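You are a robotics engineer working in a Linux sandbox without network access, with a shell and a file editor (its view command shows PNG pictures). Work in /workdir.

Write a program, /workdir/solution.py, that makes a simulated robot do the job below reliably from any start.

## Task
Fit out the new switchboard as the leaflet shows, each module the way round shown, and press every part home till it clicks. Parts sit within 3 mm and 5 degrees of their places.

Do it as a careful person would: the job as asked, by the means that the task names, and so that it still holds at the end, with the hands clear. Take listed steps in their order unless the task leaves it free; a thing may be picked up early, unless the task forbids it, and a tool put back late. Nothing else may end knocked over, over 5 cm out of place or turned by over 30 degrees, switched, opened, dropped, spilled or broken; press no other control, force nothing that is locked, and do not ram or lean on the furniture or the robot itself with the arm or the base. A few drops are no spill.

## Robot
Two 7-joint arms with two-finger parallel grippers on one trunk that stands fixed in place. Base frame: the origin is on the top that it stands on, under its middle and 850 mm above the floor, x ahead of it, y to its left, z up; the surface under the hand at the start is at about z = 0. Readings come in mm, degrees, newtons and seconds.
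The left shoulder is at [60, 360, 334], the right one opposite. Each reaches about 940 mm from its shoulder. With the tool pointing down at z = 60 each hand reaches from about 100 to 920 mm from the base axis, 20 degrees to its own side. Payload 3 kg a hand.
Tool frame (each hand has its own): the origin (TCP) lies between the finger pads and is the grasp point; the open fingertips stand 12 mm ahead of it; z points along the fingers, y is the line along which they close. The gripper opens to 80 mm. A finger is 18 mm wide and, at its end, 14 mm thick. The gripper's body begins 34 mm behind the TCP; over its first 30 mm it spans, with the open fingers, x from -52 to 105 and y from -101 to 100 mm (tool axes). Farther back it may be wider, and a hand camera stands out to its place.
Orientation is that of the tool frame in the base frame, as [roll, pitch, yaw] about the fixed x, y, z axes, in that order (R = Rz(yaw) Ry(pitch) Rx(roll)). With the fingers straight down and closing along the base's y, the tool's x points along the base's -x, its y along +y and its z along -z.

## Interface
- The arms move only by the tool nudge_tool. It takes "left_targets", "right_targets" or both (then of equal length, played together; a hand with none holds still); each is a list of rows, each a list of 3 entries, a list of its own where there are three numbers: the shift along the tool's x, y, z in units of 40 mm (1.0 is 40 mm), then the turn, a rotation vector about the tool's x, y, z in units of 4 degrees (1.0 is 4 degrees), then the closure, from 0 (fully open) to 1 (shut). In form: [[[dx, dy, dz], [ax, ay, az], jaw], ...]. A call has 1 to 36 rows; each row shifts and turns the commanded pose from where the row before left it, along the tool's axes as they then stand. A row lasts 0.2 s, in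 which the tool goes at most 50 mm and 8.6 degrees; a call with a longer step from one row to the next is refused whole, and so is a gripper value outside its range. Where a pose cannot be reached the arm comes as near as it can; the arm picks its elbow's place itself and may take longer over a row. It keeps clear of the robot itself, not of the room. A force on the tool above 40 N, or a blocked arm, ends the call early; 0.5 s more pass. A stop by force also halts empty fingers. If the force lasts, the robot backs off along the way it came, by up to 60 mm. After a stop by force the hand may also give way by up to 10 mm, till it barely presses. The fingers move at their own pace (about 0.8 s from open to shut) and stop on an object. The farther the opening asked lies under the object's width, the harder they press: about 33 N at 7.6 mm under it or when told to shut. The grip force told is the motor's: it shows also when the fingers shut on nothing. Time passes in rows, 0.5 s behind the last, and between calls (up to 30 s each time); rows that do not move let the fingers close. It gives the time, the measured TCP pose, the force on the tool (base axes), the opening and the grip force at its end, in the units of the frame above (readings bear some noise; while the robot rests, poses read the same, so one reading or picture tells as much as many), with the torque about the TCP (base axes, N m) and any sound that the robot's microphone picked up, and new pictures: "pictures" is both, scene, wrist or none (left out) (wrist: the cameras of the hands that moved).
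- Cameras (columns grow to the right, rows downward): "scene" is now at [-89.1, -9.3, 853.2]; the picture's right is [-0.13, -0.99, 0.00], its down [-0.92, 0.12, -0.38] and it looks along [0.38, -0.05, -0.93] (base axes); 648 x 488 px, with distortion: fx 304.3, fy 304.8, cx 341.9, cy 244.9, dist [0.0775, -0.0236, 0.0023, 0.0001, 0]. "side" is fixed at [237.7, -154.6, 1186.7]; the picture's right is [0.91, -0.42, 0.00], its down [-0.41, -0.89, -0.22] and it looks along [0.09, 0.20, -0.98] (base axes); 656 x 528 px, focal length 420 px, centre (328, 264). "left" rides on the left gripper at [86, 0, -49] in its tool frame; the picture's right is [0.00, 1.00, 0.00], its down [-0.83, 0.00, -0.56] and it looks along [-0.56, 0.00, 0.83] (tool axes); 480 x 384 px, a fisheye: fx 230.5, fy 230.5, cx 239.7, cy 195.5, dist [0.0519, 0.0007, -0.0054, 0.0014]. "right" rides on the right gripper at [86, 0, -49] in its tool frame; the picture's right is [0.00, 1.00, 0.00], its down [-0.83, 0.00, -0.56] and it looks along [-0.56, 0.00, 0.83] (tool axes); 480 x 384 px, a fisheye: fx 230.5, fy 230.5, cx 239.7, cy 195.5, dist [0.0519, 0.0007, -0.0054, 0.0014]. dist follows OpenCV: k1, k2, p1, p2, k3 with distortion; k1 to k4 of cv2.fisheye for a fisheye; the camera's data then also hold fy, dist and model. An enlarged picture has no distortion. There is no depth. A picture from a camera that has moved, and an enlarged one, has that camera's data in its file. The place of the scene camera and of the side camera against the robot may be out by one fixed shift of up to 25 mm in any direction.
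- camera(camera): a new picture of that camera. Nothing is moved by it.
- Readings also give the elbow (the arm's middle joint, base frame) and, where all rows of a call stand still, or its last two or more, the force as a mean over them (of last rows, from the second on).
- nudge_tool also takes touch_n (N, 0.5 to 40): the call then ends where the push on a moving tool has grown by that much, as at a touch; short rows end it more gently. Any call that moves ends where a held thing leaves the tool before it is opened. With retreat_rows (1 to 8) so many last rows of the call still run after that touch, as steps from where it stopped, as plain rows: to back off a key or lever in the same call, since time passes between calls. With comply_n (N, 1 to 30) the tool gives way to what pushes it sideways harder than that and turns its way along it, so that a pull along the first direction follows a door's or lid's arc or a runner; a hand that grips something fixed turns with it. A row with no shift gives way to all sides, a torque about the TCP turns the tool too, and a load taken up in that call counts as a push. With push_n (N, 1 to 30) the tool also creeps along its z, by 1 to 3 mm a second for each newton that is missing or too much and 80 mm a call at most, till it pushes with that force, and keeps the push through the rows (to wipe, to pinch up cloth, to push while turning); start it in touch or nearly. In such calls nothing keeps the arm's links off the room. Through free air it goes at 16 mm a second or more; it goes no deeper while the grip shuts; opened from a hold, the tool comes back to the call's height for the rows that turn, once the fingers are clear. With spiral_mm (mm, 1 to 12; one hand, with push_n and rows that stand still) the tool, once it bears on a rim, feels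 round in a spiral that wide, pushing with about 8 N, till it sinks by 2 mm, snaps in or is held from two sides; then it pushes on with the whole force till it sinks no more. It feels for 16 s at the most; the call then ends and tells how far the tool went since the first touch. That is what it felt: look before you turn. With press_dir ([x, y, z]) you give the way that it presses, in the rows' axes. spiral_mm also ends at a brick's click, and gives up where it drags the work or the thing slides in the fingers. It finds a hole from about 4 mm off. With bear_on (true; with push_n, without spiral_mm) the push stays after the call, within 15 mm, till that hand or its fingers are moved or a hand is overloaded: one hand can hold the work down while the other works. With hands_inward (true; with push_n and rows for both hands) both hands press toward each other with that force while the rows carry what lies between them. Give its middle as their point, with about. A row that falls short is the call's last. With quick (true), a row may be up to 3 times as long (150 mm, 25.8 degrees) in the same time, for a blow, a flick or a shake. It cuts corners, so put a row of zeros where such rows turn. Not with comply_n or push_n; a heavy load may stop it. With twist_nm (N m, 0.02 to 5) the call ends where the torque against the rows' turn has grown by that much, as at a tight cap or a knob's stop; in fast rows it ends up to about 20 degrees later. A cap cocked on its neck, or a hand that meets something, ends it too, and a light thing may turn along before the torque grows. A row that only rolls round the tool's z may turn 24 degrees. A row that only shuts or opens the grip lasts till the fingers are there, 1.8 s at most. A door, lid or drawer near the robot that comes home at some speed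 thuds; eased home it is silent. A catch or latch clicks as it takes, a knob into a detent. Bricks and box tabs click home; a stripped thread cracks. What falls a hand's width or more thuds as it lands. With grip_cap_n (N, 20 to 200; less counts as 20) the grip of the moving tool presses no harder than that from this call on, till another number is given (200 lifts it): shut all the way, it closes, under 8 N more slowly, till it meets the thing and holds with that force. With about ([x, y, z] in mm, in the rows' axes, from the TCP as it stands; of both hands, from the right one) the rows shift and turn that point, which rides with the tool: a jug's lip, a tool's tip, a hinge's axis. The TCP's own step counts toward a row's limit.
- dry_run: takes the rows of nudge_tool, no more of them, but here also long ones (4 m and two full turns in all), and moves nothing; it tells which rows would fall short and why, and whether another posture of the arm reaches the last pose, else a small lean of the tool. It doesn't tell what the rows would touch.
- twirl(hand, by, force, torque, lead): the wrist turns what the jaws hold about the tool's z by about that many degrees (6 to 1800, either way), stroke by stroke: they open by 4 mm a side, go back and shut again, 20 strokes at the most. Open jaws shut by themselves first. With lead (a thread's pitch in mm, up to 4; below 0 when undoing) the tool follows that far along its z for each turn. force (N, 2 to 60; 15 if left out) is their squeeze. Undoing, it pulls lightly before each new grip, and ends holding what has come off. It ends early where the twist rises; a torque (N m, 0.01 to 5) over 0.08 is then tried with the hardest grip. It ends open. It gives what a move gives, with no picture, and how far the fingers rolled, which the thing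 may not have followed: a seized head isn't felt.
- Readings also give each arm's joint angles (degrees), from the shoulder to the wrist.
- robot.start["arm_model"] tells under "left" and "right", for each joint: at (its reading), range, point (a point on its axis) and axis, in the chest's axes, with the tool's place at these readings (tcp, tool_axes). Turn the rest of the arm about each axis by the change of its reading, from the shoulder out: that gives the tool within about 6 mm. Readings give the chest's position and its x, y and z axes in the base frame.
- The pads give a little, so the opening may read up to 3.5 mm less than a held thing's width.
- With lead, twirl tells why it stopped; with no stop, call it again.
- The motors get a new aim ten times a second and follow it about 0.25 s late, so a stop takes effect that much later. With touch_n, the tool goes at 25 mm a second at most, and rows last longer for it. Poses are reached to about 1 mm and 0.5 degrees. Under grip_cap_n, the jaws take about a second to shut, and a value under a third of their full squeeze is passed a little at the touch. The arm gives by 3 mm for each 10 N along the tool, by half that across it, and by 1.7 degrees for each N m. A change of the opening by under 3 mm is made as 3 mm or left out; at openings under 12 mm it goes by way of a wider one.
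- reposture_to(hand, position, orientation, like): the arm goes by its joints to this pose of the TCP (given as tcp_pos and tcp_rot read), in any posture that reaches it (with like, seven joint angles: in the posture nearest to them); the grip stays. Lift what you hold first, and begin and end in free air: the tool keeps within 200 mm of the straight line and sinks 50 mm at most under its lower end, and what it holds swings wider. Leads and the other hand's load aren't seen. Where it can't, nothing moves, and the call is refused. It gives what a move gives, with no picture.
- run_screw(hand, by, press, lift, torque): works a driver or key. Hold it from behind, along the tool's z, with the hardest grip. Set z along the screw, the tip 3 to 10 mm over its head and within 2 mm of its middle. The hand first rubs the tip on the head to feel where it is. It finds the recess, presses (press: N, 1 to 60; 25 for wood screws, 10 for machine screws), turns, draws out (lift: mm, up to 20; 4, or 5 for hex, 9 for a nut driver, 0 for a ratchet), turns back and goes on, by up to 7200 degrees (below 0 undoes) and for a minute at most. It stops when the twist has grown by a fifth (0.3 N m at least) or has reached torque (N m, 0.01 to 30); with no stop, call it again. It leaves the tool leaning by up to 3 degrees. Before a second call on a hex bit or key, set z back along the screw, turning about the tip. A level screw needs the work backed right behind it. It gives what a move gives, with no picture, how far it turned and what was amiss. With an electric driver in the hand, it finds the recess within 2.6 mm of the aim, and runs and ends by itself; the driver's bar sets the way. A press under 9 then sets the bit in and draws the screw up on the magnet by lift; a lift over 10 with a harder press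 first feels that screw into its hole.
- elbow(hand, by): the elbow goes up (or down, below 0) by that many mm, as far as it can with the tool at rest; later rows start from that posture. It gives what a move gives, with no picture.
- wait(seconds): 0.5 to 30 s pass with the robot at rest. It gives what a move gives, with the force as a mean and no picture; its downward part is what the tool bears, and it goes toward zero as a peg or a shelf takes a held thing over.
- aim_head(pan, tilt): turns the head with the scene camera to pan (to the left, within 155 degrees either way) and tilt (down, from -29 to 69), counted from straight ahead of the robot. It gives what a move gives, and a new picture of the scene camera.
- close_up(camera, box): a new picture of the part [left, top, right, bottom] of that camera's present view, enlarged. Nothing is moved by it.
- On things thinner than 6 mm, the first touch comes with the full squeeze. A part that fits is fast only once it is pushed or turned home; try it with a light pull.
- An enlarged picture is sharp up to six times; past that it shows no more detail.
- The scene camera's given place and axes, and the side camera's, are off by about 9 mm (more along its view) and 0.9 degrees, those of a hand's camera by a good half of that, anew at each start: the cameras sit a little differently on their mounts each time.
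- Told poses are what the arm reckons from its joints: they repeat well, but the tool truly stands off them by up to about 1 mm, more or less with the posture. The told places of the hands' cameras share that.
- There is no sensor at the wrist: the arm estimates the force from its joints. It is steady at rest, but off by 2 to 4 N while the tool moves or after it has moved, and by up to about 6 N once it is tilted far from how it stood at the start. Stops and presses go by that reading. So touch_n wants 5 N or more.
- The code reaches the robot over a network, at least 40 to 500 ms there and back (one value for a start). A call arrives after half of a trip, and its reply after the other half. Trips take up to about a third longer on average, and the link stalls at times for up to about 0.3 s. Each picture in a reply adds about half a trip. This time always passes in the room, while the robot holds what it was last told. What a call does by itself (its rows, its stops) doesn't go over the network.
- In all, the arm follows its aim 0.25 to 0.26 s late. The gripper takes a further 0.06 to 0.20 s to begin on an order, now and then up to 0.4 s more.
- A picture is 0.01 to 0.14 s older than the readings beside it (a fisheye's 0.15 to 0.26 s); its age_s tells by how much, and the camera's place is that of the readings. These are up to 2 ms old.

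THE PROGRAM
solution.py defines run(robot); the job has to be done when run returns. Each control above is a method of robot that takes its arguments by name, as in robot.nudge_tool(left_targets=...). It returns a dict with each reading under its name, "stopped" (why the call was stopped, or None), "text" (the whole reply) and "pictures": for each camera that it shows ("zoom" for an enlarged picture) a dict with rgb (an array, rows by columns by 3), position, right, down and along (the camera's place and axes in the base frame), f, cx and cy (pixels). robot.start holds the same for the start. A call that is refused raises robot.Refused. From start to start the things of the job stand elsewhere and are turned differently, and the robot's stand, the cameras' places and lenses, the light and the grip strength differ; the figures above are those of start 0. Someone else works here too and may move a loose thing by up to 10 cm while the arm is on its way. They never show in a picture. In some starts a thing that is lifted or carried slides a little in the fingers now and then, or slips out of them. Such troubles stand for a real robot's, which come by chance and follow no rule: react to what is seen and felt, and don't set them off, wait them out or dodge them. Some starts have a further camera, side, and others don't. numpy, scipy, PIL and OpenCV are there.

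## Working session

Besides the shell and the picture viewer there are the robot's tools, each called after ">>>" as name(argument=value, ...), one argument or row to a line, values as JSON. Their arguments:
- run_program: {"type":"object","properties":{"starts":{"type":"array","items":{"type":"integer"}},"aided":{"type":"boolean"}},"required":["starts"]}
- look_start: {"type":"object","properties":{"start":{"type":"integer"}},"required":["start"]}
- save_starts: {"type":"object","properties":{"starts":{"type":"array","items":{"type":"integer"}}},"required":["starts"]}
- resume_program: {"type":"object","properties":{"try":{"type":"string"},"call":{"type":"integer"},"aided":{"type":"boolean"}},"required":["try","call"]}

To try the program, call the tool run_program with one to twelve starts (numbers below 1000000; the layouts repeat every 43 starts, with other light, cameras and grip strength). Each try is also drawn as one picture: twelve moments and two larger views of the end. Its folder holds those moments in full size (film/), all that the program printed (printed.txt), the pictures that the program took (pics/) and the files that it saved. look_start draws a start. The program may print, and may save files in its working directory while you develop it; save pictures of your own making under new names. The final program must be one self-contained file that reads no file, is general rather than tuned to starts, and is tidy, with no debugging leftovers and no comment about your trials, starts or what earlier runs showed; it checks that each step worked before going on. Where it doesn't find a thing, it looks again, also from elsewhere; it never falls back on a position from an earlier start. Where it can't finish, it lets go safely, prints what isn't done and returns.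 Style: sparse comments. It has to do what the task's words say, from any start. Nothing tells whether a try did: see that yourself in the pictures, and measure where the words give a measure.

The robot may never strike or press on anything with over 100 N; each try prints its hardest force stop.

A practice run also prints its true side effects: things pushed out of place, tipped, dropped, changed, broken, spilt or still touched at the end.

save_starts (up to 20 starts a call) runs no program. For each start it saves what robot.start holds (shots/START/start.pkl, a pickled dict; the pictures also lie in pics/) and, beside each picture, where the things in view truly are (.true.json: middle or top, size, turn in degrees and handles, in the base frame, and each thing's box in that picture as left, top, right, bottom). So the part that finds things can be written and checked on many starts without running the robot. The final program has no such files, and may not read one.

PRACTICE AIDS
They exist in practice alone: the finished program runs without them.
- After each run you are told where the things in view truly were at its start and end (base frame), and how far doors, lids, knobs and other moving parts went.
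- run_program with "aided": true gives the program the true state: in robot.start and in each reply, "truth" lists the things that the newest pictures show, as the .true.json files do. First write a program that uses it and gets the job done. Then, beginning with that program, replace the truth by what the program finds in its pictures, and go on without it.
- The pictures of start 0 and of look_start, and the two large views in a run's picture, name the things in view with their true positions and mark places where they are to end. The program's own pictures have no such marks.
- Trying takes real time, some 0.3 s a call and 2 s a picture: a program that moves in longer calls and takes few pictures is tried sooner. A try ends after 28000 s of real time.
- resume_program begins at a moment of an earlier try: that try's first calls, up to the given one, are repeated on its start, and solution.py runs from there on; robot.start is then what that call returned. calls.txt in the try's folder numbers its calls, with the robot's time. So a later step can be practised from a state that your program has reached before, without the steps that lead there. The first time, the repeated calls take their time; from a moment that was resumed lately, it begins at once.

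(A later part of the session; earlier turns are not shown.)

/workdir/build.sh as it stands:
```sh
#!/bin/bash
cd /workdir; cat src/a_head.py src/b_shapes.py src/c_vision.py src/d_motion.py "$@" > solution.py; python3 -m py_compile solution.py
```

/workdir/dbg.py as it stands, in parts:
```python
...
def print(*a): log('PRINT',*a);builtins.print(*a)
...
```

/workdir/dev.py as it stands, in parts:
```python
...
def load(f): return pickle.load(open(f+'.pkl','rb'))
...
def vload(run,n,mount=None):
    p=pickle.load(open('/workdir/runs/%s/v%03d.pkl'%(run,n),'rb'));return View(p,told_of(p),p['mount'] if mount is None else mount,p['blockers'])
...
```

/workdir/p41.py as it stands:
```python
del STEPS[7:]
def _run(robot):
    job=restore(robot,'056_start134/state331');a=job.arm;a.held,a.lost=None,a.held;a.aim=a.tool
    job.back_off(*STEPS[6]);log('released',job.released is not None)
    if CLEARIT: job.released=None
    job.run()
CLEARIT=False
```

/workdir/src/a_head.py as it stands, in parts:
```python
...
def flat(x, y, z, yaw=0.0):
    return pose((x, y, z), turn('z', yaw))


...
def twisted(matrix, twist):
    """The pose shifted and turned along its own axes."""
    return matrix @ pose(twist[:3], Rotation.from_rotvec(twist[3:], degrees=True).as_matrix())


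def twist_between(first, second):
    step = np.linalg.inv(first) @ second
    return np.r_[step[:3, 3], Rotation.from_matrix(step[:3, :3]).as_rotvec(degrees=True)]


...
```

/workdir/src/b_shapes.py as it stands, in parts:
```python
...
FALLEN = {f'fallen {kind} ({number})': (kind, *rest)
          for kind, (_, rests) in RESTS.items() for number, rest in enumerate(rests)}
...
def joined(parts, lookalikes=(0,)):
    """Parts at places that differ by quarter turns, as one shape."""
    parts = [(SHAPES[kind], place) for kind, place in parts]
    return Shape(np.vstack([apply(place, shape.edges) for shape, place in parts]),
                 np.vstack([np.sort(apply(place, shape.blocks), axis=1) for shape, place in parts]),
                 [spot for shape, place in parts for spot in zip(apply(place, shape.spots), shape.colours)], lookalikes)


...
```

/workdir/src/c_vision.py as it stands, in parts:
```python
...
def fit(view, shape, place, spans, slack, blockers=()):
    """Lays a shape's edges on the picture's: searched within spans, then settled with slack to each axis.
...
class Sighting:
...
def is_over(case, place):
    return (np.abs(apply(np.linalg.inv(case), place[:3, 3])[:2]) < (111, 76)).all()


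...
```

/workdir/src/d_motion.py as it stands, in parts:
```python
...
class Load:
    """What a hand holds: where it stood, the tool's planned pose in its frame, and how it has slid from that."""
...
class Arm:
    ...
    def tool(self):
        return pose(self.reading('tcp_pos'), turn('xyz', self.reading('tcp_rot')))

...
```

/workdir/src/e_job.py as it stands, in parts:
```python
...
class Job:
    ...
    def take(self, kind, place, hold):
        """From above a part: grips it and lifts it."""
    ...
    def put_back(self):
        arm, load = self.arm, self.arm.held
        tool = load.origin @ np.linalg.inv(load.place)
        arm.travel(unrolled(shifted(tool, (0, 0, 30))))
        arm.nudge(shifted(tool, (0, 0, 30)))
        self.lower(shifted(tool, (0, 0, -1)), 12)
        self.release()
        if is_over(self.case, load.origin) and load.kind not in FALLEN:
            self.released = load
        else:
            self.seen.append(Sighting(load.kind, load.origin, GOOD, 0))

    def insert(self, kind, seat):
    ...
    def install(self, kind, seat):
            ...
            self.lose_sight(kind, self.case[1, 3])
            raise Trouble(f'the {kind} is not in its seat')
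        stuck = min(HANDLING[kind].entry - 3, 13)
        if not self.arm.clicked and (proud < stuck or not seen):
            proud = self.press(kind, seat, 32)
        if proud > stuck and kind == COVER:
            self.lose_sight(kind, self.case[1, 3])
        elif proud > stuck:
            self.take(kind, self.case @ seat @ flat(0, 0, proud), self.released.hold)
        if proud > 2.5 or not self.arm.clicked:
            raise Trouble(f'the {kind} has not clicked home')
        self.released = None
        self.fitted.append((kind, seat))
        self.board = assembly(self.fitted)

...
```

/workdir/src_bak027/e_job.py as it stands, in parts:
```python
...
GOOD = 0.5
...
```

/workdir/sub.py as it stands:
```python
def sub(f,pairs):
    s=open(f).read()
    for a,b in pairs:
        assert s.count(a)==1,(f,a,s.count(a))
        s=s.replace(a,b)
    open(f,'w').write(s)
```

```bash
cd /workdir && cut -c1-220 runs/060_start134/log.txt | head -40; cat m2.py; python3 m2.py 3 480 ann 060_start134:1,2,3,4,5,6
```

```text
released True
===== black rocker t 495.9 call 333
  -- placed t 495.9 call 333
[v001] inspect [-0.15  2.79 17.56  0.82  0.74  0.99] 0.41
case [-0.28 -0.   -0.08] 0.81
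  lower end [ 0.07 -0.61 20.1 ] [0.3 2.2 1.8] 0.0 ft hand): the force on the tool changed by as much as was asked; the c
  press 18.1/-0 CLICK
  lower end [-0.34 -0.17  0.5 ] [-1.7  2.   0.8] 28.5 
  gripped 21.1 30.4
PRINT install: the black rocker has not clicked home
  -- over t 515.6 call 349
[v002] held [ 1.79  0.22  2.79  0.05 -0.16 -0.01] 0.36 0.4
  lower end [-0.03 -0.12  1.1 ] [-0.2  2.1  3. ] 21.1 ft hand): the force on the tool changed by as much as was asked; the c
PRINT install: the black rocker has shifted in the fingers
  -- placed t 526.8 call 358
[v003] inspect [ 0.23 -0.61 12.07  1.22 -0.14 -0.03] 0.45
case [ 0.01 -0.01 -0.09] 0.82
  lower end [ 0.39  0.03 19.9 ] [-0.5  1.4  2.1] 0.0 ft hand): the force on the tool changed by as much as was asked; the c
  press 17.9/0 17.8/3 17.8/8 17.7/11 17.7/16 17.7/18 17.7/23 17.6/26 17.6/31 NO CLICK
  lower end [-0.12 -0.34  0.3 ] [-1.4  1.5  0.9] 29.2 
  gripped 21.1 31.1
PRINT install: the black rocker has not clicked home
  -- over t 551.7 call 381
[v004] held [ 3.14  0.24  1.53  0.18 -0.15 -0.09] 0.39 0.41
  lower end [0.12 0.05 0.9 ] [-0.6  2.7  3.3] 21.1 
PRINT install: the black rocker has shifted in the fingers
  -- placed t 562.0 call 390
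[v005] inspect [ 0.42 -3.36 22.78  1.65 -0.01  0.16] 0.39
case [-0.11  0.21  0.09] 0.81
  lower end [ 0.2   0.24 20.  ] [-0.5 -0.1  2.7] 0.0 ft hand): the force on the tool changed by as much as was asked; the c
  press 18.0/1 17.9/3 17.9/9 17.9/11 17.8/16 17.8/19 17.8/24 17.8/27 17.7/32 NO CLICK
  lower end [-0.22 -0.13  0.2 ] [-0.1  1.   2.3] 28.5 
  gripped 21.1 30.8
PRINT install: the black rocker has not clicked home
  -- over t 586.9 call 413
[v006] held [1.56 0.23 2.69 0.17 0.21 0.18] 0.38 0.41
  lower end [-0.03 -0.37  1.2 ] [-1.1  1.7  3.6] 21.1 
PRINT install: the black rocker has shifted in the fingers
  -- placed t 597.5 call 422
[v007] inspect [-0.31  3.11 15.32  0.19  0.39  0.39] 0.43
import sys,pickle,cv2,numpy as np
# m2.py cols size raw|ann run:n run:n ...
cols,size,mode=int(sys.argv[1]),int(sys.argv[2]),sys.argv[3];ims=[]
for a in sys.argv[4:]:
    r,ns=a.split(':')
    for n in ns.split(','):
        f='/workdir/runs/%s/v%03d'%(r,int(n))
        im=cv2.imread(f+'.jpg') if mode=='ann' else np.asarray(pickle.load(open(f+'.pkl','rb'))['rgb'])[:,:,::-1]
        im=cv2.resize(im,(size,size),interpolation=cv2.INTER_AREA if size<im.shape[0] else cv2.INTER_CUBIC);cv2.putText(im,r[4:]+':'+n,(3,14),0,.45,(0,255,255),1);ims.append(im)
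while len(ims)%cols: ims.append(ims[0]*0)
cv2.imwrite('/workdir/v/a.png',np.vstack([np.hstack(ims[i:i+cols]) for i in range(0,len(ims),cols)]))
```

View /workdir/v/a.png

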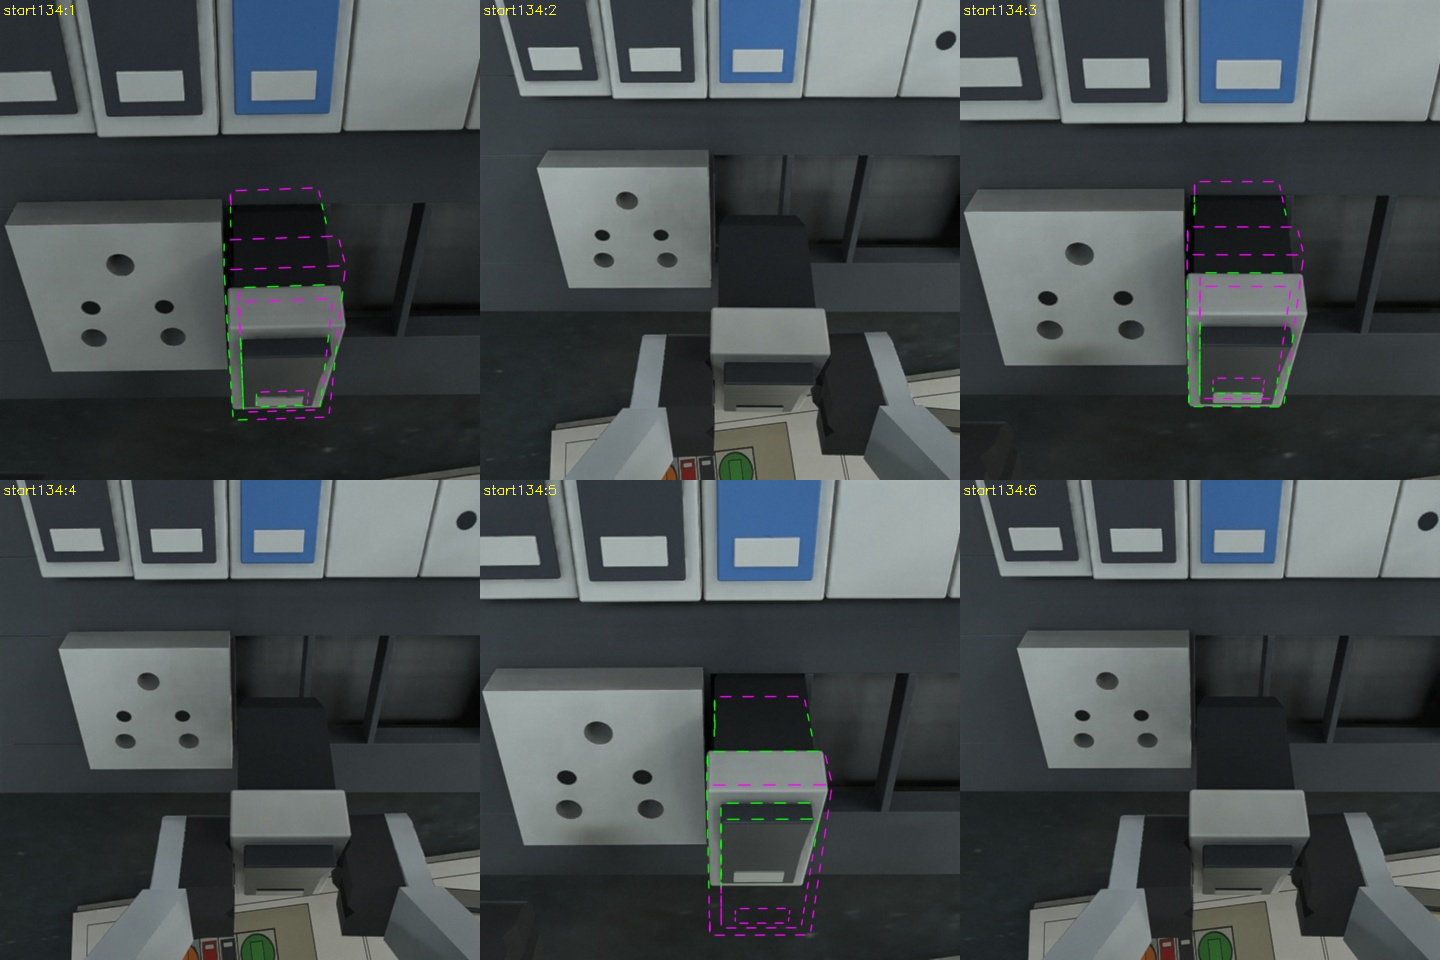

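```bash
cd /workdir && cat dev.py | head -40; cat > t82.py <<'E'
from dev import *
exec(open('src/d_motion.py').read());log=lambda *a:None
exec(open('src/e_job.py').read())
import pickle
for st,n in (349,2),(381,4),(413,6):
    d,arms,side=pickle.load(open(f'runs/060_start134/state{st}.pk','rb'))
    a=arms['left'];load=Load(**a['held'][1]);v=vload('060_start134',n);tool=v.told@np.linalg.inv(a['lens_place'])
    shape=joined([(load.kind,np.linalg.inv(load.hold))])
    for t0 in 0,-12,12,-20,20:
        t=time.time();T,b=fit(v,shape,twisted(tool@load.slide,[0,0,0,0,t0,0]),[6,1,6,0,9,0],[2,.7,3,.4,3,.5])
        print(n,t0,twist_between(tool,T).round(1),round(b.mean(),2),round(time.time()-t,1))
E
python3 t82.py
```

```text
import pickle,glob,sys,time
for f in ('a_head','b_shapes','c_vision'): exec(open(f'/workdir/src/{f}.py').read())
from mont import mont
np.set_printoptions(precision=2,suppress=True,linewidth=200)
def load(f): return pickle.load(open(f+'.pkl','rb'))
def hand_blocks(w):
    return np.array([block(20,15.5,-10,13,y=s*(w/2+7.4)) for s in (1,-1)]+[block(24,33,-40,-8,y=s*(w/2+16)) for s in (1,-1)]+[block(87,202,-100,-33,x=-8.5)],float)
def view_of(p,k):
    return View(p,told_of(p),np.array(k,float),[(pose(p['tcp'],p['R']),hand_blocks(p.get('width',80)))])
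def draw(v,items,scale=1,rgb=None,thin=1):
    im=np.clip(v.image,0,255).astype(np.uint8)[:,:,::-1].copy() if rgb is None else rgb[:,:,::-1].copy()
    im=cv2.resize(im,None,fx=scale,fy=scale,interpolation=cv2.INTER_CUBIC)
    for shape,T in items:
        c=Contour(v,shape,T,1)
        if not c.count: continue
        w=c.nearest(c.moves(T),.35)[1]
        for e,wi in zip(v.project(apply(T,shape.edges[c.shown])),w):
            m=e.mean(0);e=(m+(e-m)*.6+.5)*scale-.5
            cv2.line(im,tuple((e[0]*16).astype(int)),tuple((e[1]*16).astype(int)),(0,255,0) if wi>.4 else (255,0,255),1,cv2.LINE_AA,4)
    return im

NAME={'switchboard case':'case','white outlet module':'white outlet','grey outlet module':'grey outlet','black fan knob':'knob','green safety cap':'green cap','orange safety cap':'orange cap'}
def things(dd): return [(NAME.get(t['name'],t['name']),flat(*t['centre'][:2],t['foot_top_z'][0],t['yaw'])) for t in pickle.load(open(dd+'/truth.pk','rb')) if NAME.get(t['name'],t['name']) in SHAPES]
def vload(run,n,mount=None):
    p=pickle.load(open('/workdir/runs/%s/v%03d.pkl'%(run,n),'rb'));return View(p,told_of(p),p['mount'] if mount is None else mount,p['blockers'])
def told_of(p):
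    return p['told'] if 'told' in p else pose(p['position'],Rotation.from_matrix(np.c_[p['right'],p['down'],p['along']]).as_matrix())
2 0 [-4.6  0.3 -2.4 -0.2  7.9  0.1] 0.4 0.1
2 -12 [-3.4  0.3  6.5 -0.1 -3.9  0.1] 0.4 0.0
2 12 [-7.6  0.3  2.3 -0.3 14.7  0.1] 0.66 0.0
2 -20 [  4.2   0.2   0.1  -0.2 -17.2   0.2] 0.33 0.0
2 20 [-7.5  0.2  4.2 -0.2 19.8 -0. ] 0.76 0.0
4 0 [-5.2  0.2 -2.3  0.   7.  -0. ] 0.41 0.0
4 -12 [-3.5  0.3  6.4  0.2 -4.5  0. ] 0.39 0.0
4 12 [-7.4  0.3  3.1  0.1 17.9 -0.2] 0.74 0.0
4 -20 [  4.7   0.2  -0.6   0.1 -17.7   0.1] 0.32 0.0
4 20 [-6.8  0.3  3.3  0.1 19.5 -0.2] 0.76 0.0
6 0 [-6.   0.2 -1.4 -0.1  8.3  0.2] 0.41 0.0
6 -12 [  6.2   0.2  -1.1   0.1 -13.8   0.3] 0.35 0.0
6 12 [-7.3  0.2  3.6 -0.  19.7 -0. ] 0.78 0.0
6 -20 [  5.9   0.2  -0.8   0.1 -13.7   0.3] 0.36 0.0
6 20 [-6.6  0.2  3.5 -0.1 20.8 -0. ] 0.72 0.1
```

```bash
cd /workdir && cat > ed32.py <<'E'
from sub import sub
sub('src/e_job.py',[
("""        if is_over(self.case, load.origin) and load.kind not in FALLEN:
            self.released = load
        else:
            self.seen.append(Sighting(load.kind, load.origin, GOOD, 0))
""","""        self.seen.append(Sighting(load.kind, load.origin, GOOD, 0))
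"""),
("""            self.take(kind, self.case @ seat @ flat(0, 0, proud), self.released.hold)
""","""            load = self.released
            self.take(kind, self.case @ seat @ flat(0, 0, proud), load.hold)
            self.arm.held.origin = load.origin
"""),
])
E
python3 ed32.py && ./build.sh src/e_job.py dbg.py p41.py
```

```text
(no output)
```

>>> resume_program(
  try="056_start134",
  call=332,
)

```text
start 134: the program ran to its end; ended at 605 s after 79 calls; force stops 0; side effects: none; picture: runs/061_start134/film.png
truly, at the start (base frame, mm): switchboard case middle [262.0, -23.0, 18.0], turned 77.0 degrees; black rocker middle [230.0, 328.0, 23.0], turned -91.0 degrees; black rocker middle [232.0, 408.0, 23.0], turned -91.0 degrees; blue bell push middle [228.0, 208.0, 23.0], turned -91.0 degrees; blank module middle [230.0, 288.0, 21.0], turned -91.0 degrees; fan regulator middle [304.0, 306.0, 25.0], turned -91.0 degrees; white outlet module middle [302.0, 226.0, 21.0], turned -91.0 degrees; black rocker middle [229.0, 248.0, 23.0], turned -91.0 degrees; red lamp rocker middle [231.0, 368.0, 23.0], turned -91.0 degrees; grey outlet module middle [294.0, 398.0, 21.0], turned -96.0 degrees; black fan knob middle [370.0, 305.0, 12.0], turned -91.0 degrees; green safety cap middle [372.0, 385.0, 17.0], turned -91.0 degrees; cover plate middle [347.0, -392.0, 20.0], turned -92.0 degrees; orange safety cap middle [368.0, 225.0, 17.0], turned -91.0 degrees; ceiling light switch middle [638.0, 374.0, 265.0], turned to 7.0 degrees (shut -7.0, open 7.0); sink light switch middle [638.0, 350.0, 268.0], turned to -7.0 degrees (shut -7.0, open 7.0)
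truly, at the end (base frame, mm): switchboard case middle [262.0, -24.0, 18.0], turned 77.0 degrees; black rocker middle [290.0, -42.0, 31.0], turned 77.0 degrees; black rocker middle [218.0, -71.0, 31.0], turned 78.0 degrees; blue bell push middle [228.0, -28.0, 31.0], turned 77.0 degrees; blank module middle [233.0, -6.0, 29.0], turned 77.0 degrees; fan regulator middle [241.0, 27.0, 33.0], turned 77.0 degrees; white outlet module middle [283.0, -75.0, 29.0], turned 77.0 degrees; black rocker middle [223.0, -50.0, 32.0], turned 78.0 degrees; red lamp rocker middle [231.0, 368.0, 23.0], turned -91.0 degrees; grey outlet module middle [294.0, 398.0, 21.0], turned -96.0 degrees; black fan knob middle [370.0, 305.0, 12.0], turned -91.0 degrees; green safety cap middle [371.0, 385.0, 17.0], turned -91.0 degrees; cover plate middle [347.0, -392.0, 20.0], turned -92.0 degrees; orange safety cap middle [368.0, 225.0, 17.0], turned -91.0 degrees; kettle lid middle [444.0, -716.0, 185.0], turned to -0.0 degrees (shut 0.0, open 80.0); ceiling light switch middle [638.0, 374.0, 265.0], turned to 7.0 degrees (shut -7.0, open 7.0)
truly, parts that move: ceiling light switch turns from -7 (shut) to 7 (open) degrees: 7 at the start, 7 to 7 on the way, 7 at the end; sink light switch turns from -7 (shut) to 7 (open) degrees: -7 at the start, -7 to -7 on the way, -7 at the end; kettle lid turns from 0 (shut) to 80 (open) degrees: -0 at the start, -0 to -0 on the way, -0 at the end
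install: the black rocker has not clicked home
install: the black rocker has shifted in the fingers
Every part has clicked home.
```

```bash
cd /workdir && python3 final.py && cp solution.py final_062.py && grep -n "open(\|pickle\|log(\|truth" solution.py
```

```text
undefined set()
unused set()
unused attrs set()
1562 lines; longest 120 ; over 125: 0
461:    seen, wanted = np.log(view.sample(view.project(spots[shown])[None])[0] + 15), np.log(shape.colours[shown] + 15)
1329:            colours = np.log(cv2.GaussianBlur(view.sample(view.project(patch + place)), (0, 0), 2) + 15)
```

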